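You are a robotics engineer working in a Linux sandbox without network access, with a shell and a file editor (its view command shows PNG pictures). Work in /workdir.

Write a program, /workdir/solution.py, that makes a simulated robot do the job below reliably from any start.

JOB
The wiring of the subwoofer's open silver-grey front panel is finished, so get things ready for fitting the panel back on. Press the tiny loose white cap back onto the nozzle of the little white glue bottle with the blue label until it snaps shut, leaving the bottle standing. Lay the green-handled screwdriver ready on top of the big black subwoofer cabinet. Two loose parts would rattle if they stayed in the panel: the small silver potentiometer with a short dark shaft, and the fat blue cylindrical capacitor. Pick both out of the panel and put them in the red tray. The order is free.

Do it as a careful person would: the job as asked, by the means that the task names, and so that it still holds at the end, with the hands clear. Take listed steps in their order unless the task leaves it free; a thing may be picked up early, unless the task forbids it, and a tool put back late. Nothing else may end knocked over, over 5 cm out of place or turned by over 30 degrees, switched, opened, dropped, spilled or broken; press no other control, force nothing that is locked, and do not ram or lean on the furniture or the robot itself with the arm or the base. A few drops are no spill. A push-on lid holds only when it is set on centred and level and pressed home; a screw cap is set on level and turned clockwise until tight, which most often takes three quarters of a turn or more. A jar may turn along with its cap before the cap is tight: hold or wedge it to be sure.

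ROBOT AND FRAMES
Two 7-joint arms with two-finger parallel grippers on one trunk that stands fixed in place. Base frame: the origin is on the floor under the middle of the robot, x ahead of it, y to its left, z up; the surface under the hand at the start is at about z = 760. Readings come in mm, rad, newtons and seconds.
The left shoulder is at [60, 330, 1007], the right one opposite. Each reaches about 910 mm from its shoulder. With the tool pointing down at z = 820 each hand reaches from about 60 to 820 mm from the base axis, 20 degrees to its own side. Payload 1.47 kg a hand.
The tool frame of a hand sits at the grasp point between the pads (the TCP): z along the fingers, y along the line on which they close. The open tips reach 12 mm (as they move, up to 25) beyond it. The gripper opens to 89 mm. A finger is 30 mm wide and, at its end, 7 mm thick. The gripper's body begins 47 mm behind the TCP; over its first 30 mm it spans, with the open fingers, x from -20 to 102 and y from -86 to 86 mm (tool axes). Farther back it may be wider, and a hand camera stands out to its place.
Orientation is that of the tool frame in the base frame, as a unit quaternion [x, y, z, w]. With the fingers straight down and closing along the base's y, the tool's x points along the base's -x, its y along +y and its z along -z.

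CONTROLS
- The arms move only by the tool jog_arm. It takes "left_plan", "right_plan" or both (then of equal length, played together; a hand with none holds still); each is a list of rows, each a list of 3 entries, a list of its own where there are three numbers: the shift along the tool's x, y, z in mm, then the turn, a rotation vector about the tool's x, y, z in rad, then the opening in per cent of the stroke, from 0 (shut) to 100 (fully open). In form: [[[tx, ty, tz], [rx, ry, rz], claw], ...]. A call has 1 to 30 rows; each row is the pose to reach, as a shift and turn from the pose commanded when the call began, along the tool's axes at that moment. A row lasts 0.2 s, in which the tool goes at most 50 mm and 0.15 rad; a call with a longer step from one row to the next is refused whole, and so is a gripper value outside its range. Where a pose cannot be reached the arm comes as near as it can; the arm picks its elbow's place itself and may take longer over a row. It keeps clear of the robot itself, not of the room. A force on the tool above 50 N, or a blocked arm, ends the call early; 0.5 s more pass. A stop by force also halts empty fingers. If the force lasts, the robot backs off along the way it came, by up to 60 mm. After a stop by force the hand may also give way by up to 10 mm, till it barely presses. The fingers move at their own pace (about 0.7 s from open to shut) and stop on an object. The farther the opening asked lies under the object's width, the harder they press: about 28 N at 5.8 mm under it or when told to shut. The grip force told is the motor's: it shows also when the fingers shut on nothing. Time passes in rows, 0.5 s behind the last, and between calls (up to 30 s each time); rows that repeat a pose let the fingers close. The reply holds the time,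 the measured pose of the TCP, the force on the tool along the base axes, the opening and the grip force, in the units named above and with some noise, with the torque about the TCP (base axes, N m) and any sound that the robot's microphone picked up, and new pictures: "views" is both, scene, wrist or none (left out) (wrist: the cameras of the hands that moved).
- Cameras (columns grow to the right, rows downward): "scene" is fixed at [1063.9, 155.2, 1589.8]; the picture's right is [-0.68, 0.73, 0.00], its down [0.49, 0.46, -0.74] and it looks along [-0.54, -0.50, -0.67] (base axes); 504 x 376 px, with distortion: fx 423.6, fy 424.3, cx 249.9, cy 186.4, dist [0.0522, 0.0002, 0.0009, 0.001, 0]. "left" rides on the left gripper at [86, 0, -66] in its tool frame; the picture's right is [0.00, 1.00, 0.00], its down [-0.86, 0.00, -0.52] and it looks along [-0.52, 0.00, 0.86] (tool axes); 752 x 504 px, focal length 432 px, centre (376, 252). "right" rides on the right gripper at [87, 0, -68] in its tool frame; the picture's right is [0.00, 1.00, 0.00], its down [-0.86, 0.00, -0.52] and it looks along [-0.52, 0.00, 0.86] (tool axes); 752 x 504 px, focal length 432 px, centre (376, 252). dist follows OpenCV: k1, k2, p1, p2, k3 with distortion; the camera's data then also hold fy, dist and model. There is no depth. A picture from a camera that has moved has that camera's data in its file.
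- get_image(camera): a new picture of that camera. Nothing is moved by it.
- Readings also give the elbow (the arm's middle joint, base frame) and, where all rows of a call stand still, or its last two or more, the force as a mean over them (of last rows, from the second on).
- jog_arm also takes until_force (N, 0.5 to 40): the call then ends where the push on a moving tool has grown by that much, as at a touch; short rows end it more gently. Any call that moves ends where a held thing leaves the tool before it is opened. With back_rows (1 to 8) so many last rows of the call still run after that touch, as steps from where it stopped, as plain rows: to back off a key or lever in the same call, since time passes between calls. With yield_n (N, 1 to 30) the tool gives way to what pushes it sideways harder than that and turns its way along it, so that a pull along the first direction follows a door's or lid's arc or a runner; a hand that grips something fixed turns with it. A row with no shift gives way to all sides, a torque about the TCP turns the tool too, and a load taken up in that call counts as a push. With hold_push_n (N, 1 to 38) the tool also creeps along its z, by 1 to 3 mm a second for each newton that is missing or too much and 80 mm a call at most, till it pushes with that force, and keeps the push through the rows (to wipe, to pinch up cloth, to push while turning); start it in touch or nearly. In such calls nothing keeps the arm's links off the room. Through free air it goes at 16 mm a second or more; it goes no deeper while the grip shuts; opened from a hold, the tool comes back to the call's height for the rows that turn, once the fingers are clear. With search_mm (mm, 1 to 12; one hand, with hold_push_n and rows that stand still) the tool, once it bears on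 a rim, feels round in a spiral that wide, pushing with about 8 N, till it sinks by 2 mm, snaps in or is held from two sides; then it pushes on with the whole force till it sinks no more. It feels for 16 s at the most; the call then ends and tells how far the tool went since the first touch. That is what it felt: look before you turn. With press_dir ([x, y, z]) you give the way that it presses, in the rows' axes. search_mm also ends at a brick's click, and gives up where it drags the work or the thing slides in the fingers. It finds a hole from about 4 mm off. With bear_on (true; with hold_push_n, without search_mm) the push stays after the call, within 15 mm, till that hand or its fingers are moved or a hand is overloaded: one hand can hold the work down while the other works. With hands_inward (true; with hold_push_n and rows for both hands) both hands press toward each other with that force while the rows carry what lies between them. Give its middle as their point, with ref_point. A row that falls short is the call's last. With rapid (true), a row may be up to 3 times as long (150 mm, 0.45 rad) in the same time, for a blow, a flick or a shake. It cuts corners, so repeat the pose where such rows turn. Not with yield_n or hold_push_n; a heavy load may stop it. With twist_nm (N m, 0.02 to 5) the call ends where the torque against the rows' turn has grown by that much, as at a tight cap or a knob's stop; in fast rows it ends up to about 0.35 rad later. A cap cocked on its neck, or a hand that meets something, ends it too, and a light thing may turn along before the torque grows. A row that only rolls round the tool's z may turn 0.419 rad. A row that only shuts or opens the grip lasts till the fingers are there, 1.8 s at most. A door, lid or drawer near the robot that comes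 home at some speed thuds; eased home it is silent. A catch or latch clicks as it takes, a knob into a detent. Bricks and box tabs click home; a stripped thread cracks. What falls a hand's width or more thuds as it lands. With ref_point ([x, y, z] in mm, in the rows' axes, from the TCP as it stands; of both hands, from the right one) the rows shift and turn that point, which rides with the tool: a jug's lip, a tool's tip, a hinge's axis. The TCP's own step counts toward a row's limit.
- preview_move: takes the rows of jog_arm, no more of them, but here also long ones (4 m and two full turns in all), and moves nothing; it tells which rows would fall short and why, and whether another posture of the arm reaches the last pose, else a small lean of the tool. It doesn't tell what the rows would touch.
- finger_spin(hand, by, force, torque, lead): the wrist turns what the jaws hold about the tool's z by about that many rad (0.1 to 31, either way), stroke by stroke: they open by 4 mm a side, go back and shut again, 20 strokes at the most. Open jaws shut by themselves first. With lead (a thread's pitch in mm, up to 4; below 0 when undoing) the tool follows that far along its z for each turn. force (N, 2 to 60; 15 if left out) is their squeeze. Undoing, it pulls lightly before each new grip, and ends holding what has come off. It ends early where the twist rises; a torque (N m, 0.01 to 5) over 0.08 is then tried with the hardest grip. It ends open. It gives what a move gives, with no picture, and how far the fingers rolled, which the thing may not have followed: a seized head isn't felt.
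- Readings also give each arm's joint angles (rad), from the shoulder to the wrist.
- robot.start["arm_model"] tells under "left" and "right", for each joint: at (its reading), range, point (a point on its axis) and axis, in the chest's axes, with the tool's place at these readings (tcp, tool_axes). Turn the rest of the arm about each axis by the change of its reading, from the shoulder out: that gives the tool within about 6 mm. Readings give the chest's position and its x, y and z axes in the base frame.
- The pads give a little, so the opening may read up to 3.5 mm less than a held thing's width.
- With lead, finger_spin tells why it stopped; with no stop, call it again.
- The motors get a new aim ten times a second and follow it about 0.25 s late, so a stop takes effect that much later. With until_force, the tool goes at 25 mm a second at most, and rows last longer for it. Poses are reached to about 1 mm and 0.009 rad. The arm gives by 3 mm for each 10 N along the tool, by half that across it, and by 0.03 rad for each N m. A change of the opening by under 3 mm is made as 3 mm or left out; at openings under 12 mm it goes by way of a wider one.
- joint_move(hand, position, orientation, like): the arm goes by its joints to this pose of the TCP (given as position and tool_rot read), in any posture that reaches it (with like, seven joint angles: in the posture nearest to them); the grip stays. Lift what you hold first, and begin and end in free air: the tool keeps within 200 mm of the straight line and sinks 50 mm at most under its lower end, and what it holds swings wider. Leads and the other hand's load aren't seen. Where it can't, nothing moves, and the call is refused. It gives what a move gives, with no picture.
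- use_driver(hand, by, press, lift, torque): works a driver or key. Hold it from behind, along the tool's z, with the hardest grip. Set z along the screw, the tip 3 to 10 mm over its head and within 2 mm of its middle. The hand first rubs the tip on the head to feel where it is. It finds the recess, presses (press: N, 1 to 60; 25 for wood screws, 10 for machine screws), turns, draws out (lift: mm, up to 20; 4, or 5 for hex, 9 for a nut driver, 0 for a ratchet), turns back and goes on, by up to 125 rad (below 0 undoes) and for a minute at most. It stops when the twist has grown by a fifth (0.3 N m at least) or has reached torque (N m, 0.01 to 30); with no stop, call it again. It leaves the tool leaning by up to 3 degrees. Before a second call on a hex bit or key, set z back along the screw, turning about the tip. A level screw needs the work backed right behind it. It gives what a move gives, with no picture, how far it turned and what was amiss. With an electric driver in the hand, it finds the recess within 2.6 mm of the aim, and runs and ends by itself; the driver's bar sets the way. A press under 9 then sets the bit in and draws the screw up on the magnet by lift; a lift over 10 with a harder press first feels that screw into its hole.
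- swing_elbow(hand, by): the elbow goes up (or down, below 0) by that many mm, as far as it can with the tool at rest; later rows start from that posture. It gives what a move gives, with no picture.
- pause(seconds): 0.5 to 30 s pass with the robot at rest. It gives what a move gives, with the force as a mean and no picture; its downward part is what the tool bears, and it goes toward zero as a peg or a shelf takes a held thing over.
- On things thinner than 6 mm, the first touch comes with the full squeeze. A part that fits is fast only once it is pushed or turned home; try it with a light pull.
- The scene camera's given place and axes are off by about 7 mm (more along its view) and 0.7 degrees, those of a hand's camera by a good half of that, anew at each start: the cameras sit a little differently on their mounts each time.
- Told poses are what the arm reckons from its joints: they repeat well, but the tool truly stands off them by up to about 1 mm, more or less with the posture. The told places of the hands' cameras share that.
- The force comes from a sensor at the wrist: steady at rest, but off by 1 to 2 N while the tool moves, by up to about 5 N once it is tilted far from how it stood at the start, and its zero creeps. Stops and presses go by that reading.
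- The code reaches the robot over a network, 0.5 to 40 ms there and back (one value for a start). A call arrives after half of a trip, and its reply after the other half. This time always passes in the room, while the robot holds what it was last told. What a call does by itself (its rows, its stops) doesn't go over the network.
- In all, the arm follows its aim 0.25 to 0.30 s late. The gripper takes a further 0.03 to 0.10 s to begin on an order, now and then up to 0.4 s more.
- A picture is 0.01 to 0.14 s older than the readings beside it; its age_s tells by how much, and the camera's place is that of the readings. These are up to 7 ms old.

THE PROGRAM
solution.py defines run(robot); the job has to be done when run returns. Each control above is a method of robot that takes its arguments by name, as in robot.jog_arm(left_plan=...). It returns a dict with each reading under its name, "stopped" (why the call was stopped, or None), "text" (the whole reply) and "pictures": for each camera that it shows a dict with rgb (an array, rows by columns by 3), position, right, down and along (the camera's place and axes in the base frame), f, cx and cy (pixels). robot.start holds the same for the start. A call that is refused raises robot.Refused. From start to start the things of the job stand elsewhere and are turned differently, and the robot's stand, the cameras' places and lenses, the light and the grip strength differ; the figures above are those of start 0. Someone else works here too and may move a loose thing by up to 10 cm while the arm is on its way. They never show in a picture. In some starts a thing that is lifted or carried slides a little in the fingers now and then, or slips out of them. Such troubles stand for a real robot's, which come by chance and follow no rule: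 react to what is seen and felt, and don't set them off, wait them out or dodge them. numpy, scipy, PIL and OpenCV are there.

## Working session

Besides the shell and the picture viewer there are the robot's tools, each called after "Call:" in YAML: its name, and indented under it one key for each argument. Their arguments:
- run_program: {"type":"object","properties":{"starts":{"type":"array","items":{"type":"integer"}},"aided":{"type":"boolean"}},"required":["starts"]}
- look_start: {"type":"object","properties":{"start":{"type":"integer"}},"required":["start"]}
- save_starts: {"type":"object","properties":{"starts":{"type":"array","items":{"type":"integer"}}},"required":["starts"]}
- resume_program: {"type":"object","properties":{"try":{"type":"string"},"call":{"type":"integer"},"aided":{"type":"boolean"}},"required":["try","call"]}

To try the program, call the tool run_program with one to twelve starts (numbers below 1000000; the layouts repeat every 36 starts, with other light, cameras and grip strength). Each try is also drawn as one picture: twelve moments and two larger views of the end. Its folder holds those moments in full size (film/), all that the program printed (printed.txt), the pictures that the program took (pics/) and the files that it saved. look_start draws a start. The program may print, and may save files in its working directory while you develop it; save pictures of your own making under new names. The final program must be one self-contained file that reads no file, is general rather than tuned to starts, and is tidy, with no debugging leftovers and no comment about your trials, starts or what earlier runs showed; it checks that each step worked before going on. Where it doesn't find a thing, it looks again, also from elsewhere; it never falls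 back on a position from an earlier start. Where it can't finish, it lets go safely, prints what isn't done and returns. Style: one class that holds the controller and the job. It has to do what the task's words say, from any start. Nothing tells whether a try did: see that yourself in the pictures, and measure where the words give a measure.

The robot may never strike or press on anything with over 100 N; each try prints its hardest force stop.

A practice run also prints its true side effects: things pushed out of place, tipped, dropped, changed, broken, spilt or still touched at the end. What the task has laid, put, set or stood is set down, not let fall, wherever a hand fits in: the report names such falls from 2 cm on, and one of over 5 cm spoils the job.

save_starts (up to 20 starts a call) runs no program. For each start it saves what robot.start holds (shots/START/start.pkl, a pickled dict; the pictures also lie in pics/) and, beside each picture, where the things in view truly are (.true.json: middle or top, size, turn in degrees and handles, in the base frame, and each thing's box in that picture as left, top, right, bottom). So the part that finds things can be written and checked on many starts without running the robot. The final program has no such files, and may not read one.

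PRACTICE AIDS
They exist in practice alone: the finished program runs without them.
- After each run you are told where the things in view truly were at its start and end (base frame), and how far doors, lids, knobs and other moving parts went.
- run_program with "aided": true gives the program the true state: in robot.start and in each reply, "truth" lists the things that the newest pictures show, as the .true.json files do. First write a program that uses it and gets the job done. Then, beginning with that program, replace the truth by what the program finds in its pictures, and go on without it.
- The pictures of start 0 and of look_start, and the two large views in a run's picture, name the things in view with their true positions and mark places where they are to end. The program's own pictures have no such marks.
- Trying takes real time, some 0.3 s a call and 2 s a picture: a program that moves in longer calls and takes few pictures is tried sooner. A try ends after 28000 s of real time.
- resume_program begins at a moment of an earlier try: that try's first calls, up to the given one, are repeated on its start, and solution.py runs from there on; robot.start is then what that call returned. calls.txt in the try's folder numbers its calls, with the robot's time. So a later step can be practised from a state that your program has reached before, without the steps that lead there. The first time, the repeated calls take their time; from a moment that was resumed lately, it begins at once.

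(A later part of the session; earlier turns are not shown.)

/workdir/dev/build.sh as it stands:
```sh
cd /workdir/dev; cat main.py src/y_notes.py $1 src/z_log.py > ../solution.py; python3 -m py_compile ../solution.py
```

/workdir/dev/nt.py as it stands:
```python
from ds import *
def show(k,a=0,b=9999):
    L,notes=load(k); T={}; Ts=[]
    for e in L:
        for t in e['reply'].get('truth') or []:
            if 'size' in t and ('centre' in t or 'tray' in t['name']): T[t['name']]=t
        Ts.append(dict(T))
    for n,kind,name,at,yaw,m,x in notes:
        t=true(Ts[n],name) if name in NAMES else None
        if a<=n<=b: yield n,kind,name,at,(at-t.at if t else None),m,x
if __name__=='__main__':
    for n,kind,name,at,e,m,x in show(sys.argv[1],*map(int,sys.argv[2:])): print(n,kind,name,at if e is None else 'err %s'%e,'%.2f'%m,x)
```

```bash
cd /workdir/dev && sed -n 330,720p main.py
```

```text
    def untwist(self, point):
        """Jogging lets the elbow creep sideways and the wrist flip over; if so, start afresh."""
        pose, joints = self.pose(), self.reading("joint angles")
        (easy,), _ = self.joints_for(pose[None], self.hand)
        if joints[5] < 0 or abs(joints - easy)[:3].max() > 1.2:
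            with suppress(self.robot.Refused):
                self.cross_to(np.r_[self.facing(pose)[:3], pose[3:]], self.opening)
            with suppress(self.robot.Refused):
                self.swing_to(self.hand, self.facing(point))

    # ---------------------------------------------------------------- pictures

    def view(self, camera=None):
        """The newest picture of a camera, with its geometry and the pixels that fingers leave free."""
        camera = camera or self.hand
        picture = self.readings["pictures"][camera]
        axes = np.column_stack([picture[key] for key in ("right", "down", "along")])
        axes = Rotation.from_matrix(axes).as_matrix()
        lens = np.array([[picture["f"], 0, picture["cx"] - 0.5],
                         [0, picture.get("fy", picture["f"]), picture["cy"] - 0.5], [0, 0, 1]])
        view = Record(rgb=picture["rgb"], lens=lens, axes=axes, at=np.array(picture["position"]),
                      free=np.ones(picture["rgb"].shape[:2], np.uint8))
        if camera == "scene":
            view.rgb = cv2.undistort(view.rgb, lens, np.array(picture["dist"]))
            view.free = cv2.undistort(view.free, lens, np.array(picture["dist"]))
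            return view
        view.tool, view.tcp = axes @ CAMERA_AXES.T, np.array(self.readings[f"{camera}_position"])
        self.seat(view, self.mount)
        width = self.readings[f"{camera}_width"]
        profile = ((-2, 4), (10, 4), (18, -10), (26, -45), (60, -66), (-2, -70))
        for side in (-1, 1):
            hull = np.array([(x, side * (width / 2 + y), self.fingertip(width) + z)
                             for x in (-15, 15) for y, z in profile])
            pixels = self.project(view, view.tcp + hull @ view.tool.T)
            cv2.fillConvexPoly(view.free, cv2.convexHull(pixels.astype(np.int32)), 0)
        return view

    @staticmethod
    def seat(view, mount):
        """Place a hand camera's view by its mount's shift (mm) and turn (mrad)."""
        view.at = view.tcp + view.tool @ (CAMERA_AT + mount[:3])
        view.axes = view.tool @ CAMERA_AXES @ Rotation.from_rotvec(mount[3:] / 1000).as_matrix()
        return view

    @staticmethod
    def project(view, points):
        rays = (points - view.at) @ view.axes @ view.lens.T
        return rays[..., :2] / np.maximum(rays[..., 2:], 1e-3)

    @staticmethod
    def at_height(view, pixels, z):
        rays = np.insert(np.asarray(pixels, float), 2, 1, -1) @ (view.axes @ np.linalg.inv(view.lens)).T
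        return view.at + rays * ((z - view.at[2]) / rays[..., 2])[..., None]

    @staticmethod
    def homography(view, z):
        """From (x, y) on the level plane at z to pixels."""
        return view.lens @ view.axes.T @ np.column_stack([[1, 0, 0], [0, 1, 0], z * UP - view.at])

    @staticmethod
    def sample(image, pixels):
        return ndimage.map_coordinates(image, [pixels[..., 1], pixels[..., 0]], order=1)

    def calibrate(self, lens):
        """Find how the camera sits on its mount from the outline of the open fingers."""
        gray = np.mean(self.finger_pictures, 0, dtype=np.float32)
        edges = [((-10, 0, -1.22), (10, 0, -1.22), 14), ((-14.62, 0, -20), (-14.62, 0, -6), 12),
                 ((14.77, 2.8, -1.23), (14.77, 5.7, -1.23), 8), ((16, 6.74, -5), (16, 6.74, -13), 8)]
        points = np.vstack([np.linspace(*edge) for edge in edges]) + [0, STROKE / 2, self.fingertip(STROKE)]
        along = np.vstack([np.tile(np.subtract(end, begin), (count, 1)) for begin, end, count in edges])
        points, along = np.vstack([points, points * [1, -1, 1]]), np.vstack([along, along * [-1, 1, -1]])
        view = Record(lens=lens, tool=np.eye(3), tcp=np.zeros(3))

        def outline(mount, shift=0):
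            return self.project(self.seat(view, mount), points + shift)

        def misfit(mount, found, weight):
            return np.r_[weight * ((outline(mount) - found) * normals).sum(1), 0.3 * mount / [3, 3, 3, 4, 4, 4]]

        mount = np.zeros(6)
        normals = (outline(mount, along / 100) - outline(mount)) @ [[0, -1], [1, 0]]
        normals /= np.linalg.norm(normals, axis=1, keepdims=True)
        shifts = np.mgrid[-11:12, -11:12, -11:12].reshape(3, -1).T
        pixels = outline(mount, -shifts[:, None])
        soft = cv2.GaussianBlur(np.log(np.minimum(gray, 110) + 10), (0, 0), 1.5)
        contrast = self.sample(soft, pixels + 3 * normals) - self.sample(soft, pixels - 3 * normals)
        mount[:3] = shifts[np.minimum(contrast, 0.4).mean(1).argmax()]
        soft = cv2.GaussianBlur(gray, (0, 0), 0.8)
        for reach in (5, 2):
            pixels = outline(mount) + np.arange(-reach, reach, 0.1)[:, None, None] * normals
            slope = self.sample(soft, pixels + normals) - self.sample(soft, pixels - normals)
            slope = ndimage.gaussian_filter1d(slope, 3, axis=0)
            found, weight = pixels[slope.argmax(0), np.arange(len(points))], np.clip(slope.max(0) / 30, 0, 1)
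            mount = least_squares(misfit, mount, loss="soft_l1", f_scale=0.3, args=(found, weight)).x
        self.mount = mount

    def relief(self, views):
        """Points of the room, from the level planes at which neighbouring views agree."""
        first, size = views[0], views[0].free.shape[::-1]
        nearest = max(first.at[2] - CABINET_TOP - 25, 125)
        levels = first.at[2] - 1 / np.linspace(1 / (first.at[2] - TABLE + 12), 1 / nearest, 80)
        details = []
        for view in views:
            log = np.log(cv2.GaussianBlur(view.rgb.astype(np.float32), (0, 0), 0.8) + 25)
            details.append(np.dstack([log - 0.9 * cv2.GaussianBlur(log, (0, 0), 4), np.float32(1 - view.free)]))
        costs = np.zeros((len(levels), *first.free.shape), np.float32)
        for cost, z in zip(costs, levels):
            for view, detail in zip(views[1:], details[1:]):
                warp = self.homography(first, z) @ np.linalg.inv(self.homography(view, z))
                difference = cv2.absdiff(cv2.warpPerspective(detail, warp, size, borderValue=(0, 0, 0, 1)), details[0])
                cost += np.minimum(cv2.transform(difference, np.ones((1, 4))), 0.6)
            cost[:] = cv2.GaussianBlur(cost, (0, 0), 1.6)
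        best = np.clip(costs.argmin(0), 1, len(levels) - 2)
        below, least, above = np.take_along_axis(costs, np.array([best - 1, best, best + 1]), 0)
        for offset in range(-4, 5):
            np.put_along_axis(costs, np.clip(best + offset, 0, len(levels) - 1)[None], 9, 0)
        sure = (least < np.minimum(below, above)) & (least < 0.35) & (costs.min(0) > 1.35 * least + 0.015)
        sure &= (first.free > 0) & (cv2.morphologyEx(np.uint8(best), cv2.MORPH_GRADIENT, np.ones((5, 5))) < 4)
        best = np.int16(best * sure)
        cv2.filterSpeckles(best, 0, 40, 1)
        kept = np.nonzero(best)
        level = best[kept] + (below - above)[kept] / (2 * (below + above - 2 * least)[kept])
        pixels = np.column_stack(kept[::-1])
        points = self.at_height(first, pixels, np.interp(level, range(len(levels)), levels))
        return points[self.shown(views, self.at_height(first, pixels, TABLE))]

    def shown(self, views, points):
        return np.all([self.sample(view.free, self.project(view, points)) for view in views], 0)

    def viewpoints(self, target, height, slant=0):
        """Three free poses, side by side, from which the camera looks down on the target at about this slant."""
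        choices = []
        for turn in range(-90, 91, 30):
            for tilt in (1, 11, 21, 31, 41, 51, 61):
                yaw = self.arm_bearing(target) + turn
                distance = height / np.cos(np.radians(tilt - 31))
                pose = self.pose_for(target, CAMERA_AT + distance * CAMERA_AXES[:, 2], yaw, tilt)
                aside = [self.shifted(pose, 0.14 * height * self.heading(yaw + way)) for way in (135, -135)]
                choices.append(([pose] + aside, abs(turn) / 60 + abs(abs(tilt - 31) - slant) / 8))
        poses, bias = map(np.array, zip(*choices))
        cost = self.strain(poses) + self.crowding(self.shifted(poses, -10 * UP), STROKE, self.obstacles())
        return self.cheapest(poses, cost.max(1) + bias)

    def inspect(self, target, height, slant=0):
        """Take three views of the target and, from above, renew the cloud; false if it is out of reach."""
        try:
            first, *others = self.viewpoints(target, height, slant)
            self.untwist(target)
            self.travel(first, 0 if self.held else STROKE, views="wrist")
            views = [self.view()]
            for pose in others:
                self.move(pose, 20, views="wrist")
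                views.append(self.view())
        except self.robot.Refused:
            return False
        self.check_grip()
        if not self.held:
            self.finger_pictures += [cv2.cvtColor(view.rgb, cv2.COLOR_RGB2GRAY) for view in views]
            self.calibrate(views[0].lens)
        self.views = [self.seat(view, self.mount) for view in views]
        if not slant:
            self.cloud = np.vstack([self.cloud[~self.shown(views, self.cloud)], self.relief(views)])
        return True

    # ---------------------------------------------------------------- finding

    @staticmethod
    def tints(view):
        """How light, cool, blue, green, red and tan each pixel is, as one tall image."""
        if not hasattr(view, "tints"):
            r, g, b = cv2.split(cv2.GaussianBlur(view.rgb.astype(np.float32), (0, 0), 0.8))
            colours = [b - (r + g) / 2, b - np.maximum(r, g), g - np.maximum(r, b),
                       r - np.maximum(g, b), np.minimum(r - b, 2 * (g - b))]
            tints = np.array([np.log(np.minimum(g, b) + 15), *(colours / (r + g + b + 30))])
            tints[BLUE:] = np.maximum(tints[BLUE:], -0.03)
            tints[GREEN] = cv2.morphologyEx(tints[GREEN], cv2.MORPH_CLOSE, np.ones((9, 9)))
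            tints[:, cv2.erode(view.free, None, borderValue=0) == 0] = np.nan
            view.tints = tints
        return view.tints

    @classmethod
    def catalogue(cls):
        """How each thing looks and is gripped in each way it can rest, x being along its length.

        An outline is made of parts that must all match, and a part of short edges. An edge with a
        positive radius is the side of a rod; a negative one sets its two sides farther apart.
        rest: height of its origin; mark: tint, size and place of a blob that gives it away;
        slack: how far from an edge its two sides are compared; sure: the score that confirms it;
        reach: half the length of its axis; fallen: only expected once the thing has been handled.
        A grasp aims at a point that lies shift ahead of the origin and up above it; the fingers
        open to gap, go depth below it and close on width.
        """
        def edges(points, along, radius, tint, contrast, kind=RISE):
            return np.array([[*point, *way, radius, tint, contrast, kind]
                             for point, way in zip(points, np.broadcast_to(along, np.shape(points)))])

        def rod(begin, end, radius, count, *look):
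            points, along = np.linspace(begin, end, count), np.subtract(end, begin)
            return np.vstack([edges(points, side * along, radius, *look) for side in (1, -1)])

        def ring(middle, radius, count, *look, arc=180, spread=0):
            turns = np.linspace(-arc, arc, 2 * count + 1)[1::2]
            return edges(middle + radius * cls.heading(turns), radius * cls.heading(turns + 90), -spread, *look)

        def box(middle, size, counts, *look):
            sides = []
            for side in range(4):
                out, along = cls.heading(np.array([90 * side, 90 * side + 90]))
                spread = np.linspace(-0.38, 0.38, counts[side % 2]) * size[1 - side % 2]
                sides.extend(edges(middle + size[side % 2] / 2 * out + np.outer(spread, along), along, 0, *look))
            return np.array(sides)

        def pairs(insides, outsides, *look):
            return np.vstack([edges([(inside + outside) / 2], np.cross(UP, outside - inside),
                                    2 - cls.apart(inside, outside) / 2, *look)
                              for inside, outside in zip(insides, outsides)])

        def colourless(middle, radius, contrast):
            return np.vstack([ring(middle, radius, 4, tint, contrast, NONE) for tint in (BLUE, GREEN, RED)])

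        def shape(*parts, fallen=False, **facts):
            splits = np.cumsum([len(part) for part in parts])[:-1]
            return Record(edges=np.vstack(parts), splits=splits, fallen=fallen, **facts)

        def grasp(width, gap, depth, turns, shifts=(0,), up=0, tilts=(0, 10, 20, 30, 40), bias=0):
            return [Record(width=width, gap=gap, depth=depth, turns=turns, shift=shift, up=up, tilts=tilts,
                           bias=bias + abs(shift) / 20) for shift in shifts]

        origin, all_round, half_round = np.zeros(3), range(0, 360, 15), range(0, 180, 15)
        by_sides, by_ends = (0, 180), (90, 270)
        body = [*np.split(ring(-70 * UP, np.array([21, 15, 0]), 16, COOL, 0.008, spread=4.5), 2),
                colourless(-70 * UP, 5, 0.08)]
        can, shaft = np.linspace((-7, -4, 6), (-7, 4, 6), 3), np.linspace((6, 0, 0), (10, 0, -1), 3)
        return {
            "cap": {
                "upright": shape(
                    *np.split(ring(6.6 * UP, 4.85, 24, LIGHT, 0.12), 8),
                    ring(6.6 * UP, 2.5, 8, LIGHT, 0.15, FLAT), ring(6.6 * UP, 4.85, 8, GREEN, 0.1, FLAT),
                    rest=6.7, mark=(LIGHT, 3, 6.6 * UP), turns=[0], slack=1.4, sure=0.7, reach=0,
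                    grasps=grasp(9.7, 16, 5, all_round) + grasp(9.7, 16, 5, all_round, [-7], bias=40)),
                "lying": shape(
                    *np.split(rod((-5, 0, 0), (5, 0, 0), 4.6, 5, LIGHT, 0.08), 2),
                    *np.split(box(2 * UP, (13.4, 8), (4, 0), LIGHT, 0.08), 2),
                    pairs(*np.array([np.linspace((x, -2, 4), (x, 2, 4), 3) for x in (-4, 4)]), LIGHT, 0.25, FLAT),
                    colourless(2 * UP, 3, 0.03), fallen=True,
                    rest=4.85, mark=(LIGHT, 3, 3 * UP), turns=half_round, slack=1.8, sure=0.77, reach=3,
                    grasps=grasp(9.7, 17, 3.3, [0], [10], tilts=[0]) + grasp(9.7, 17, 3.3, by_sides)
                    + grasp(13.4, 21, 3.3, by_ends)),
                "inverted": shape(
                    *np.split(ring(6.6 * UP, 4.85, 24, LIGHT, 0.1), 4),
                    *np.split(ring(6.6 * UP, 2.5, 12, LIGHT, -0.2), 4), fallen=True,
                    rest=6.7, mark=(LIGHT, 2, (4, 0, 6.6)), turns=range(0, 360, 45), slack=1.4, sure=0.7, reach=0,
                    grasps=grasp(9.7, 17, 3, all_round, [10], tilts=[0]) + grasp(9.7, 17, 5, all_round))},
            "bottle": {
                "open": shape(
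                    *np.split(ring(origin, 1.35, 12, LIGHT, 0.03), 2), *body,
                    ring(-29 * UP, 6.5, 12, LIGHT, 0.25, FLAT),
                    rest=101, mark=(LIGHT, 1, origin), turns=half_round, slack=1.2, sure=0.72),
                "capped": shape(
                    ring(4 * UP, 4.85, 20, LIGHT, 0.05), *body, ring(4 * UP, 2, 8, LIGHT, 0.15, FLAT),
                    rest=101, mark=(LIGHT, 3, 4 * UP), turns=half_round, slack=1.6, sure=0.7)},
            "potentiometer": {
                "upright": shape(
                    ring(2 * UP, 7.6, 16, LIGHT, 0.1), rod(12 * UP, 17 * UP, 2.9, 4, LIGHT, -0.15),
                    box((-10, 0, 0), (6, 14), (5, 3), TAN, 0.03),
                    rest=5, mark=(TAN, 3, (-10, 0, 0)), turns=all_round, slack=2, sure=0.68, reach=6,
                    grasps=grasp(15.5, 25, 3.5, by_sides) + grasp(6.3, 16, 7, all_round, up=14, bias=10)),
                "lying": shape(
                    *np.split(box(UP, (5.5, 6.5), (2, 2), TAN, 0.05), 4),
                    pairs(can, shaft, LIGHT, 0.2), pairs(shaft[:1], shaft[2:], LIGHT, 0.6, FLAT),
                    pairs(can, shaft, RED, 0.15, NONE), pairs(can, shaft, GREEN, 0.1, NONE),
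                    box((-7, 0, 3), (8, 15.5), (4, 2), LIGHT, 0.06, EDGE), fallen=True,
                    rest=6.5, mark=(TAN, 2, origin), turns=all_round, slack=2, sure=0.7, reach=0,
                    grasps=grasp(24, 34, 5, by_ends) + grasp(6.3, 16, 4.5, [0], [13], tilts=[0], bias=5))},
            "capacitor": {
                "lying": shape(
                    *np.split(rod((-17, 0, 0), (17, 0, 0), 10.5, 8, BLUE, 0.12), 2),
                    *np.split(box(5 * UP, (41, 18), (5, 0), BLUE, 0.12), 2),
                    rest=10.5, mark=(BLUE, 9, origin), turns=half_round, slack=4, sure=0.58, reach=12,
                    grasps=grasp(21, 30, 7, by_sides, (0, -4, 4, -8)) + grasp(40, 50, 5, by_ends, bias=15)),
                "upright": shape(
                    ring(10 * UP, 7.2, 12, BLUE, -0.08), rod(-5 * UP, 10 * UP, 10.5, 4, BLUE, 0.08),
                    rest=30, mark=(BLUE, 9, origin), turns=[0], slack=2.5, sure=0.52, reach=0, fallen=True,
                    grasps=grasp(21, 32, 10, all_round))},
            "screwdriver": {"lying": shape(
                rod((-36, 0, 0), (12, 0, 0), 12.5, 8, GREEN, 0.06), rod((25, 0, 0), (29, 0, 0), 9.5, 2, GREEN, 0.06),
                box((-1, 0, 0), (86, 16), (4, 0), GREEN, 0.06), rod((52, 0, 0), (110, 0, 0), 2.8, 8, LIGHT, 0.1, EDGE),
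                rest=13, mark=(GREEN, 20, (-6, 0, 0)), turns=range(0, 360, 10), slack=5, sure=0.58, reach=36,
                grasps=grasp(26, 37, 10.5, by_sides, (0, 5, -6, -13, -20)))},
            "tray": {"upright": shape(
                *np.split(box(origin, TRAY_SIZE, (6, 12), RED, 0.08), 2),
                rest=25, mark=(RED, 35, origin), turns=half_round, slack=10, sure=0.58)},
            "cabinet": {"upright": shape(
                box(origin, CABINET_SIZE, (8, 12), LIGHT, 0.15, EDGE), ring((-130, 0, 0), 76, 16, LIGHT, 0.2, arc=75),
                box((40, 0, 0), (130, 125), (5, 5), LIGHT, 0.1, FLAT),
                rest=CABINET_TOP - TABLE, mark=(LIGHT, 28, (-95, 0, 0)), turns=range(0, 360, 6), slack=12, sure=0.6)},
        }

    def match(self, shape, views, guesses, slack):
        """How well the views show the outline at each guess (x, y, z, yaw), at most 1."""
        radius, tint, contrast, kind = shape.edges[:, 6:].T
        turn = Rotation.from_rotvec(guesses[:, 3:] * UP, degrees=True).as_matrix().mT
        points, along = guesses[:, None, :3] + shape.edges[:, :3] @ turn, shape.edges[:, 3:6] @ turn
        scores = []
        for view in views:
            outward = np.cross(points - view.at, along)
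            outward /= np.linalg.norm(outward, axis=-1, keepdims=True) + 1e-9
            height, width = view.free.shape
            image, sides = self.tints(view).reshape(-1, width), []
            for reach in (np.where(radius > 0, np.maximum(radius - slack, 0), radius - slack), abs(radius) + slack):
                pixels = np.clip(self.project(view, points + reach[:, None] * outward), 0, [width - 1, height - 1])
                pixels[..., 1] += tint * height
                sides.append(cv2.remap(image, pixels.astype(np.float32), None, cv2.INTER_LINEAR))
            rise = np.where(kind == NONE, np.maximum(*sides).clip(0), sides[0] - sides[1]) / contrast
            rise /= 1 + abs(rise)
            scores.append(np.select([kind == EDGE, kind >= FLAT], [abs(rise), 1 - 2 * abs(rise)], rise))
        parts = []
        for part in np.split(np.stack(scores, 1), shape.splits, 2):
            visible, needed = np.isfinite(part).sum((1, 2)), part.shape[2] * 0.3 * (1 + len(views))
            parts.append(np.nansum(part, (1, 2)) / np.maximum(visible, needed))
        return 0.6 * np.mean(parts, 0) + 0.4 * np.min(parts, 0)

    def guesses(self, shape, heights):
        """Places and turns of a thing that would explain the blobs of its tint."""
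        tint, size, (ahead, _, above) = shape.mark
        guesses = []
        for view in self.views:
            image = self.tints(view)[tint]
            image = np.nan_to_num(image, nan=np.nanmedian(image))
            blur = size * view.lens[0, 0] * abs(view.axes[2, 2]) / max(view.at[2] - heights[0], 50)
            blobs = cv2.GaussianBlur(image, (0, 0), blur) - cv2.GaussianBlur(image, (0, 0), 1.6 * blur)
            peaks = blobs == cv2.dilate(blobs, np.ones((5, 5)))
            rows, columns = indices = np.indices(blobs.shape)
            central = peaks & (np.hypot(columns - view.lens[0, 2], rows - view.lens[1, 2]) < 130)
            grid = ~np.any(indices % int(0.7 * blur + 1), 0)
            quotas = (peaks, 8 + 700 // size ** 2), (central, 4 + 100 // size ** 2), (grid, 25)
            pixels = np.vstack([np.argwhere(spots)[np.argsort(-blobs[spots])[:count], ::-1]
                                for spots, count in quotas])
            for z in heights:
                marks = self.at_height(view, pixels, z + above) - above * UP
                guesses += [np.insert(marks - ahead * self.heading(yaw), 3, yaw, 1) for yaw in shape.turns]
        return np.vstack(guesses)

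    def shortlist(self, shape, guesses, avoid):
        """The few distinct guesses that match best, each shifted to where it fits."""
        scores = np.hstack([self.match(shape, self.views, batch, shape.slack) for batch in np.array_split(guesses, 8)])
        scores -= sum(self.apart(guesses, spot) < 8 * shape.slack for spot in avoid)
        shifts = np.mgrid[-2:3, -2:3, :1, :1].reshape(4, -1).T * shape.slack
        guesses = (guesses[np.argsort(-scores)[:150], None] + shifts).reshape(-1, 4)
        scores = self.match(shape, self.views, guesses, shape.slack)
        for _ in range(10):
            best = guesses[scores.argmax()]
            scores -= (self.apart(guesses, best) < 3 * shape.slack) & (abs(self.wrap(guesses[:, 3] - best[3])) < 25)
            yield best

    def refine(self, shape, views, guess, level):
        """Climb from a guess to the best match near it; with level, its height is kept."""
        sight = guess[:3] - np.mean([view.at for view in views], 0)
        ways = [[1, 0, 0, 0], [0, 1, 0, 0]]
        if not level:
            ways.append(np.r_[4 * sight / np.linalg.norm(sight), 0])
        if len(shape.turns) > 1:
            ways.append([0, 0, 0, 80 / abs(shape.edges[:, :2]).max()])
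        steps = ((np.indices([3] * len(ways)).reshape(len(ways), -1).T + 1) % 3 - 1) @ np.array(ways)
        for slack, step in shape.slack * np.repeat([(1, 0.8), (0.8, 0.4), (0.6, 0.2), (0.5, 0.07)], 3, 0):
            guesses = guess + step * steps
            guess = guesses[self.match(shape, views, guesses, slack).argmax()]
        score = self.match(shape, views, guess[None], 0.8 * shape.slack)[0]
        return Record(at=guess[:3], yaw=guess[3], shape=shape, margin=score - shape.sure, level=level)

    def find(self, name, floor=TABLE, avoid=()):
        """The best match for a thing in the newest views; its margin is positive if it is sure."""
        found = []
        for shape in self.shapes[name].values():
            if shape.fallen and name not in self.touched:
                continue
            heights = floor + shape.rest + np.array([0, 11, 24] if hasattr(shape, "grasps") else [0])
            for guess in self.shortlist(shape, self.guesses(shape, heights), avoid):
                place = self.refine(shape, self.views, guess, len(heights) == 1)
                if not place.level and place.at[2] < heights[0] + 4:
                    on_floor = self.at_height(self.views[0], self.project(self.views[0], place.at), heights[0])
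                    place = self.refine(shape, self.views, np.r_[on_floor, place.yaw], True)
                if shape.fallen:
                    place.margin -= max(self.apart(place.at, self.leads[name]) - 200, 0) / 1000
                found.append(place)
        return max(found, key=lambda place: place.margin)

    def lead(self, name, avoid=()):
        """Where a thing most likely is. From afar the bottle shows best as a lone white pillar."""
        tall, view = self.cloud[self.cloud[:, 2] > NOZZLE_TOP - 46], self.views[0]
```

```bash
cd /workdir/dev && sed -n 720,1130p main.py
```

```text
        tall, view = self.cloud[self.cloud[:, 2] > NOZZLE_TOP - 46], self.views[0]
        light = self.tints(view)[LIGHT]
        white = tall[self.sample(light, self.project(view, tall)) > np.nanmedian(light)]
        white = white[white[:, 2] < NOZZLE_TOP + 12]
        if name != "bottle" or not len(white):
            return self.find(name, avoid=avoid)
        maps = np.zeros((2, 700, 1000), np.float32)
        maps[0][self.cells(white)] = maps[1][self.cells(tall)] = 1
        pillars = cv2.GaussianBlur(maps[0], (0, 0), 4) - 4 * cv2.GaussianBlur(maps[1], (0, 0), 14)
        scores = pillars[self.cells(white)] - sum(self.apart(white, spot) < 30 for spot in avoid)
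        return Record(at=np.r_[white[scores.argmax(), :2], NOZZLE_TOP], margin=scores.max() - 0.1)

    def confirm(self, name, lead):
        """Look at a lead from close by, from above and else at a slant; true if the thing is there or near."""
        height = {"bottle": 180, "tray": 340, "cabinet": 340}.get(name, 280)
        on_cabinet = name != "cabinet" and self.within(lead, self.places["cabinet"], CABINET_SIZE)
        floor = CABINET_TOP if on_cabinet else TABLE
        lead = np.r_[lead[:2], floor + min(shape.rest for shape in self.shapes[name].values())]
        slant = 0
        for _ in range(3):
            if not self.inspect(lead, height, slant):
                break
            place = self.find(name, floor)
            centred = self.apart(place.at, lead) < height / 6
            if centred and place.margin > 0:
                self.places[name], self.leads[name] = place, place.at
                return True
            if not centred and place.margin > -0.05:
                lead = place.at
            elif not slant and (centred or name == "bottle"):
                slant = 30
            else:
                break
        return False

    def search(self, name):
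        """Leads worth a close look: where the thing was last seen, then from ever farther around."""
        tried = [self.leads[name]]
        yield tried[0]
        middle = tried[0] if name in self.places else self.work_area
        middle = np.r_[middle[:2], CABINET_TOP - 80 if name == "cabinet" else TABLE + 20]
        for radius, turns in ((0, [0]), (150, (90, 270, 0, 180)), (380, (90, 270, 45, 315))):
            for turn in turns:
                if self.inspect(middle + radius * self.heading(self.arm_bearing(middle) + turn), WIDE_VIEW):
                    lead = self.lead(name, tried[-2:] if radius else ())
                    if lead.margin > -0.17:
                        tried.append(lead.at)
                        yield lead.at

    def locate(self, name):
        """Find a thing afresh and measure it from close by."""
        if not any(self.confirm(name, lead) for lead in self.search(name)):
            raise LookupError(f"the {name} was not found")
        return self.places[name]

    def still_there(self, name, tolerance):
        """Measure a thing again in the picture just taken; false if it is no longer at its place."""
        known, view = self.places[name], self.view()
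        place = self.refine(known.shape, [view], np.r_[known.at, known.yaw], True)
        if place.margin < -tolerance or self.apart(place.at, known.at) > 3 + known.shape.slack:
            return False
        if not known.level:
            place = self.refine(known.shape, self.views + [view] * 2, np.r_[known.at, known.yaw], False)
        self.places[name] = place
        return True

    def survey(self):
        """Choose the hand from the first pictures, then get to know the bench with its camera."""
        self.views = [self.view(camera) for camera in self.readings["pictures"]]
        first = {name: self.find(name) for name in ("cabinet", "capacitor", "screwdriver", "tray")}
        self.leads = {name: place.at for name, place in first.items()}
        self.work_area = np.average(list(self.leads.values()), 0,
                                    [np.clip(place.margin + 0.15, 0.01, 0.1) for place in first.values()])
        self.use_hand("left" if self.work_area[1] > 50 else "right")
        cabinet = self.locate("cabinet")
        self.work_area = cabinet.at - CABINET_SIZE[0] * self.heading(cabinet.yaw)
        self.use_hand("left" if self.work_area[1] > 0 else "right")
        self.inspect(np.r_[self.work_area[:2], TABLE + 20], WIDE_VIEW + 60)
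        for name in ("bottle", "cap", "screwdriver", "capacitor", "potentiometer"):
            self.leads[name] = self.lead(name).at

    # ---------------------------------------------------------------- handling

    def plan_grasp(self, name, deliveries):
        """The grasp and its pose that are freest and easiest, counting the best delivery they allow."""
        place, choices, costs = self.places[name], [], []
        maps = self.obstacles(place)
        for grasp in place.shape.grasps:
            middle = place.at + grasp.up * UP
            for tilt in grasp.tilts:
                lean, across = np.radians(tilt), max(-10, -0.6 * tilt)
                below = (grasp.depth - (14 + across) * np.sin(lean)) / np.cos(lean)
                grip = np.array([across, 0, self.fingertip(grasp.width) - below])
                poses = np.array([self.pose_for(middle + grasp.shift * self.heading(yaw), grip, yaw, tilt)
                                  for yaw in np.add(grasp.turns, place.yaw)])
                crowding = np.maximum(*(self.crowding(poses, width, maps) for width in (grasp.gap, grasp.width)))
                strain = self.strain(np.array([poses, self.shifted(poses, 100 * UP)])).max(0)
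                grip = (place.at - poses[0, :3]) @ self.axes(poses[0])
                onward = deliveries(Record(name=name, grip=grip, tilt=tilt, gap=grasp.gap))[1].min()
                repeats = sum((self.apart(poses, poor) < 20) & (abs(self.wrap(poses[:, 3] - poor[3])) < 20)
                              for poor in self.poor_grasps)
                choices += [(grasp, pose) for pose in poses]
                costs.append(crowding + strain + onward + grasp.bias + tilt / 15 + 15 * repeats)
        return self.cheapest(choices, np.hstack(costs))

    def pick(self, name, deliveries):
        """Take hold of a thing that has just been located, and lift it a little."""
        before, (grasp, pose) = self.places[name], self.plan_grasp(name, deliveries)
        self.untwist(before.at)
        self.travel(self.shifted(pose, 45 * UP), max(grasp.gap, 25), views="wrist")
        if not self.still_there(name, 0.25):
            raise RuntimeError(f"the {name} is no longer where it was seen")
        place = self.places[name]
        pose, self.opening = self.shifted(pose, place.at - before.at), grasp.gap
        self.touched.add(name)
        self.move(self.shifted(pose, 32 * UP), 10)
        if self.move(pose, 2.5, until_force=4):
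            if self.pose()[2] > pose[2] + grasp.depth - 3:
                self.poor_grasps.append(pose)
                raise RuntimeError(f"the fingers met something beside the {name}")
            self.move(self.shifted(self.pose(), UP))
        self.set_opening(0)
        grip = Rotation.from_quat(self.reading("tool_rot")).inv().apply(place.at - self.pose()[:3])
        self.held = Record(name=name, grip=grip * [1, 0, 1], tilt=pose[4], gap=grasp.gap, origin=self.pose())
        if abs(self.reading("width") - grasp.width) > 0.25 * grasp.width:
            self.poor_grasps.append(pose)
            self.release()
            raise RuntimeError(f"the fingers did not close on the {name}")
        self.move(self.shifted(self.pose(), 40 * UP), 8)
        self.check_grip()

    def check_grip(self):
        if self.held and self.reading("width") < 2.5:
            name, self.leads[self.held.name], self.held = self.held.name, self.in_room(self.held.grip), None
            raise RuntimeError(f"the {name} slipped out of the fingers")

    def delivery(self, deliveries):
        return self.cheapest(*deliveries(self.held))

    def load(self):
        """The upward force on the hand."""
        return self.reading("wrist_force")[2]

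    def nudge(self, spot, rise):
        """Move up or down a little while in touch, staying over the spot."""
        now = self.pose()
        return self.move(self.shifted(now, np.r_[(spot - now)[:2] / 2, rise]))

    def unload(self, free):
        """Ease the hand up until it hardly presses, so that it stays put when it opens."""
        spot = self.pose()
        for _ in range(12):
            if self.load() - free < 3:
                break
            self.nudge(spot, min((self.load() - free) / 3, 4))

    def release(self):
        gap, self.held = self.held.gap, None
        self.set_opening(max(gap, self.reading("width") + 7))
        self.rise_to(self.pose()[2] + 40, 8)

    def set_down(self, pose):
        """Lower the held thing until it touches, at about this pose, and let it go."""
        free = self.load()
        touched = self.move(self.shifted(pose, -14 * UP), 1.6, until_force=2.5)
        self.check_grip()
        if not touched:
            raise RuntimeError(f"nothing was felt under the {self.held.name}")
        self.unload(free)
        self.leads[self.held.name] = self.in_room(self.held.grip)
        self.release()

    def let_go(self):
        """Set a held thing down where it was taken from, else right below, and lift the hand clear."""
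        if self.held:
            with suppress(RuntimeError, self.robot.Refused):
                self.travel(self.shifted(self.held.origin, 35 * UP))
        if self.held:
            with suppress(RuntimeError, self.robot.Refused):
                self.set_down(self.shifted(self.pose(), (TABLE - self.pose()[2]) * UP))
        self.rise_to(NOZZLE_TOP + 50, 15)

    # ---------------------------------------------------------------- the cap

    def home_poses(self, held):
        """Poses that set the cap down where it first stood, with room to take it again.

        A cap held at the edge of upright fingers is set down leaning, which tips it over by a quarter.
        """
        tips_over, turns = held.tilt < 5 and held.grip[0] < -5, np.arange(-120, 121, 15)
        holds = (held.grip, 65 if tips_over else held.tilt), ((-10, 0, 21), 0)
        poses = np.array([[self.pose_for(self.cap_home, grip, yaw, tilt)
                           for yaw in self.arm_bearing(self.cap_home) + turns] for grip, tilt in holds])
        cost = self.strain(poses) + self.crowding(poses, held.gap, self.obstacles(self.places["cap"]))
        return poses[0], cost.sum(0) + abs(turns) / 90 + 60 * (not tips_over)

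    def stand_cap(self):
        """Find the cap and, if it has fallen over, keep tipping it onward, never back, until it stands."""
        for _ in range(7):
            cap = self.locate("cap")
            if self.cap_home is None:
                self.cap_home = cap.at
            if not cap.shape.fallen:
                return
            self.pick("cap", self.home_poses)
            pose = self.delivery(self.home_poses)
            self.travel(self.shifted(pose, 25 * UP))
            self.set_down(pose)
            self.poor_grasps.append(pose + [0, 0, 0, 180, 0])
        raise RuntimeError("the cap could not be stood up")

    def nozzle_poses(self, held):
        """Poses that put the held point on the nozzle's tip, and what each costs."""
        nozzle, turns = self.places["bottle"].at, np.arange(-120, 121, 15)
        poses = np.array([self.pose_for(nozzle, held.grip, yaw, held.tilt) for yaw in self.arm_bearing(nozzle) + turns])
        crowding = self.crowding(self.shifted(poses, 12 * UP), 20, self.obstacles())
        return poses, self.strain(poses) + crowding + abs(turns) / 90

    def bring_to_nozzle(self):
        """Carry the cap to the bottle; gives the pose that puts the cap's middle on the nozzle's tip."""
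        for just_seen in (False, True):
            pose = self.delivery(self.nozzle_poses)
            self.travel(self.shifted(pose, 28 * UP - pose[4] * self.heading(pose[3])), views="wrist")
            if self.still_there("bottle", 0.08) or just_seen:
                break
            self.locate("bottle")
        return self.pose_for(self.places["bottle"].at, self.held.grip, *pose[3:])

    def slip_over_nozzle(self, pose):
        """Touch down lightly where the nozzle most likely is, until the cap sinks past its rim.

        On the nozzle the cap sinks 8 mm deeper than on its rim. That also tells the two apart
        when the cap has slid down in the fingers.
        """
        offsets = np.mgrid[-14:15, -14:15, :1].reshape(3, -1).T / 2
        gaps, odds = self.apart(offsets[:, None], offsets), 1 / (3 + (offsets ** 2).sum(1)) ** 2
        heights, deep = np.full(len(offsets), np.inf), 0.5
        self.move(self.shifted(pose, 22 * UP))
        for _ in range(24):
            aim = (np.exp(-gaps ** 2 / 2) @ odds).argmax()
            self.move(self.shifted(pose, offsets[aim] + 16 * UP), 5)
            touched = self.move(self.shifted(pose, offsets[aim] - 6 * UP), 1, until_force=2)
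            self.check_grip()
            heights[aim] = height = self.pose()[2] - pose[2] if touched else np.inf
            if height < deep:
                return
            self.rise_to(pose[2] + 16, 5)
            on_rim = touched and height > 5.5
            odds *= (1 - 0.9 * np.exp(-gaps[aim] ** 2 / 3)) * np.where((gaps[aim] < 6) == on_rim, 1, 0.2)
            if on_rim and height > heights.min() + 7:
                odds, deep = np.exp(-gaps[heights.argmin()] ** 2), height - 6.5
        raise RuntimeError("the cap did not slide over the nozzle")

    def press_home(self, free, limit):
        """Press straight down in small steps until the snap is heard, then ease off."""
        spot = self.pose()
        for _ in range(30):
            self.snapped |= "snap" in str(self.readings["heard"])
            if self.snapped or self.load() - free > limit or self.pose()[2] < spot[2] - 4:
                break
            self.nudge(spot, -2)
        if not self.snapped and self.load() - free < 3:
            raise RuntimeError("the push went past the nozzle")
        self.unload(free)

    def press_with_fingertips(self):
        """Press on top of a cap that sits on the nozzle but has not snapped."""
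        options = [self.nozzle_poses(Record(grip=(across, 0, self.fingertip(0)), tilt=tilt))
                   for across, tilt in ((0, 0), (-14, 20), (-14, 40))]
        pose = self.cheapest(*map(np.concatenate, zip(*options)))
        self.travel(self.shifted(pose, 16 * UP), 0)
        free = self.load()
        if self.move(pose, 1, until_force=2):
            self.press_home(free, 38)
        self.move(self.shifted(pose, 45 * UP), 8)

    def cap_bottle(self):
        capped = self.shapes["bottle"]["capped"]
        if self.locate("bottle").shape is not capped:
            self.snapped = False
            self.stand_cap()
            self.pick("cap", self.nozzle_poses)
            pose = self.bring_to_nozzle()
            free = self.load()
            self.slip_over_nozzle(pose)
            self.press_home(free, 22)
            self.release()
            if self.locate("bottle").shape is not capped:
                raise RuntimeError("the cap did not stay on the nozzle")
        if not self.snapped:
            self.press_with_fingertips()
            if not self.snapped or self.locate("bottle").shape is not capped:
                raise RuntimeError("the cap did not snap shut")

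    # ---------------------------------------------------------------- the screwdriver

    def cabinet_poses(self, held):
        """Poses that lay the screwdriver on the flat part of the top, behind the dome."""
        cabinet, turns = self.places["cabinet"], np.arange(-180, 180, 10)
        poses, bias = [], []
        for behind in (42, 30, 15):
            middle = cabinet.at + behind * self.heading(cabinet.yaw) + 13 * UP
            poses += [self.pose_for(middle - 42 * self.heading(yaw), held.grip, yaw, held.tilt)
                      for yaw in cabinet.yaw + turns]
            bias.extend(3 * self.heading(turns)[:, 1] ** 2 + (42 - behind) / 6)
        return np.array(poses), self.strain(np.array(poses)) + bias

    def screwdriver_is_laid(self):
        place = self.locate("screwdriver")
        middle = place.at + 42 * self.heading(place.yaw)
        return middle[2] > CABINET_TOP and self.within(middle, self.places["cabinet"], CABINET_SIZE - 60)

    def lay_screwdriver(self):
        if self.screwdriver_is_laid():
            return
        self.pick("screwdriver", self.cabinet_poses)
        pose = self.delivery(self.cabinet_poses)
        self.rise_to(pose[2] + 42)
        self.check_grip()
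        self.travel(self.shifted(pose, 42 * UP))
        self.set_down(pose)
        if not self.screwdriver_is_laid():
            raise RuntimeError("the screwdriver did not stay on the cabinet")

    # ---------------------------------------------------------------- the loose parts

    def tray_poses(self, held):
        """Poses that set a part in either half of the tray, the half without the other part first."""
        tray, poses, bias = self.places["tray"], [], []
        others = [place.at for name, place in self.places.items() if name not in (held.name, "tray")]
        for side in (-24, 24):
            spot = np.r_[(tray.at + side * self.heading(tray.yaw))[:2], TABLE + 3 + self.places[held.name].shape.rest]
            poses += [self.pose_for(spot, held.grip, tray.yaw + turn, held.tilt) for turn in (0, 90, 180, 270)]
            bias += [sum(3 * max(40 - self.apart(spot, other), 0) for other in others)] * 4
        poses = np.array(poses)
        return poses, self.strain(poses) + self.crowding(poses, held.gap, self.obstacles()) + bias

    def is_in_tray(self, name):
        place = self.locate(name)
        if self.apart(place.at, self.places["tray"].at) > TRAY_SIZE[0]:
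            return False
        tray = self.places["tray"] if self.still_there("tray", 0.03) else self.locate("tray")
        return place.at[2] - place.shape.rest < tray.at[2] and self.within(place.at, tray, TRAY_SIZE - 8)

    def put_in_tray(self, name):
        if "tray" not in self.places:
            self.locate("tray")
        if self.is_in_tray(name):
            return
        self.pick(name, self.tray_poses)
        self.travel(self.viewpoints(self.places["tray"].at, 280)[0], views="wrist")
        if not self.still_there("tray", 0.03):
            self.locate("tray")
            for other in {"capacitor", "potentiometer"} - {name}:
                self.places[other] = self.find(other)
        pose = self.delivery(self.tray_poses)
        self.travel(self.shifted(pose, 32 * UP))
        self.set_down(pose)
        if not self.is_in_tray(name):
            raise RuntimeError(f"the {name} did not end up in the tray")

    # ---------------------------------------------------------------- the job

    def attempt(self, label, step):
        """Try a step a few times, letting go safely after each failure; true if it worked."""
        for _ in range(4):
            try:
                step()
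                return True
            except (RuntimeError, LookupError, self.robot.Refused) as trouble:
                print(f"{label}: {trouble}")
                self.let_go()
                if isinstance(trouble, LookupError):
                    break
        return False

    def work(self):
        steps = {
            "cap on the glue bottle": self.cap_bottle,
            "screwdriver on the cabinet": self.lay_screwdriver,
            "potentiometer in the tray": partial(self.put_in_tray, "potentiometer"),
            "capacitor in the tray": partial(self.put_in_tray, "capacitor"),
        }
        if self.attempt("looking over the bench", self.survey):
            for _ in range(2):
                steps = {label: step for label, step in steps.items() if not self.attempt(label, step)}
        for label in steps:
            print("Not done:", label)


def run(robot):
    Workbench(robot).work()
```

```bash
cd /workdir/dev && sh build.sh && cat marg.py ana.py && awk 'length>120' main.py | wc -l
```

```text
from nt import *
from collections import defaultdict
D=defaultdict(list)
for k in keys(*map(int,sys.argv[1:])):
    s=k.split('/')[-2].split('start')[1]
    for n,kind,name,at,e,m,x in show(k,1):
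        if kind=='plan': D[kind,name,''].append((-m,0,s,n))
        elif n>13 or name=='cabinet': D[kind,name,str(x)].append((m,np.linalg.norm(e[:2]) if e is not None else -1,s,n))
for key,v in sorted(D.items()):
    v.sort(); print(*key,len(v),'| low',' '.join('%.2f(%s@%d)'%(a[0],a[2],a[3]) for a in v[:3]),'| med %.2f'%v[len(v)//2][0],'| err %.1f(%s@%d)'%max(a[1:] for a in v))
from lg import *
from scipy.spatial.transform import Rotation as Rot
N={'cap':'glue cap','bot':'glue bottle','sd':'green screwdriver','pot':'potentiometer','C':'blue capacitor','tray':'scrap tray','spool':'red solder spool','panel':'front panel','bp':'black test probe','rp':'red test probe'}
H={'cap':'cap_bottle','sd':'lay_screwdriver','pot':'put_in_tray:potentiometer','C':'put_in_tray:capacitor'}
def ana(f):
    L,_=load(f); h=hand(L); out=[]; last={}; inh={}
    touches=0; Fm=0
    for i,e in enumerate(L):
        r=e['reply']
        if h+'_position' not in r: continue
        F=np.array(r[h+'_wrist_force']); w=r[h+'_width']
        if np.linalg.norm(F)>Fm: Fm=np.linalg.norm(F); Fi=i
        if r.get('heard'): out.append('%s@%d(%.0fN)'%(r['heard'],i,F[2]))
        if r['stopped']:
            if 'as was asked' not in r['stopped']: out.append('STOP@%d %s'%(i,r['stopped'][-50:]))
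            elif any('pick' in s for s in e['stack']): out.append('picktouch@%d'%i)
            elif 'cap_bottle' in e['stack']: touches+=1
        for k,n in N.items():
            t=tr(r,n)
            held=k in H and H[k] in e['stack'] and r[h+'_gripper_force']>10 and w>3
            if not held: inh.pop(k,None)
            if held: last.pop(k,None)
            if not t: continue
            c=np.array(t['centre'])
            if held:
                g=np.r_[Rot.from_quat(r[h+'_tool_rot']).inv().apply(c-r[h+'_position']),t['tilt']]
                if k in inh and (np.linalg.norm((g-inh[k])[:3])>2 or abs(g[3]-inh[k][3])>3): out.append('%s slid@%d %s'%(k,i,g-inh[k])); inh[k]=g
                inh.setdefault(k,g)
            else:
                if k in last and np.linalg.norm(c-last[k])>2.5: out.append('%s moved@%d %s'%(k,i,c-last[k])); last[k]=c
                last.setdefault(k,c)
    ok=[np.linalg.norm(last['cap']-last['bot']-[0,0,47])<1.8 and last['cap'][2]<858.5 if 'cap' in last else 0,'sd' in last and last['sd'][2]>1000]+[k in last and 'tray' in last and np.linalg.norm(last[k]-last['tray'])<45 for k in('C','pot')] if last else []
    print(f.split('/')[-2],h[0],''.join('+' if o else '-' for o in ok),'touch',touches,'F%.0f@%d'%(Fm,Fi),'; '.join(out))
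for run in sys.argv[1:]:
    for f in sorted(glob.glob('/workdir/runs/%03d_*/log.pkl'%int(run)),key=lambda f:int(f.split('start')[1].split('/')[0])): ana(f)
0
```

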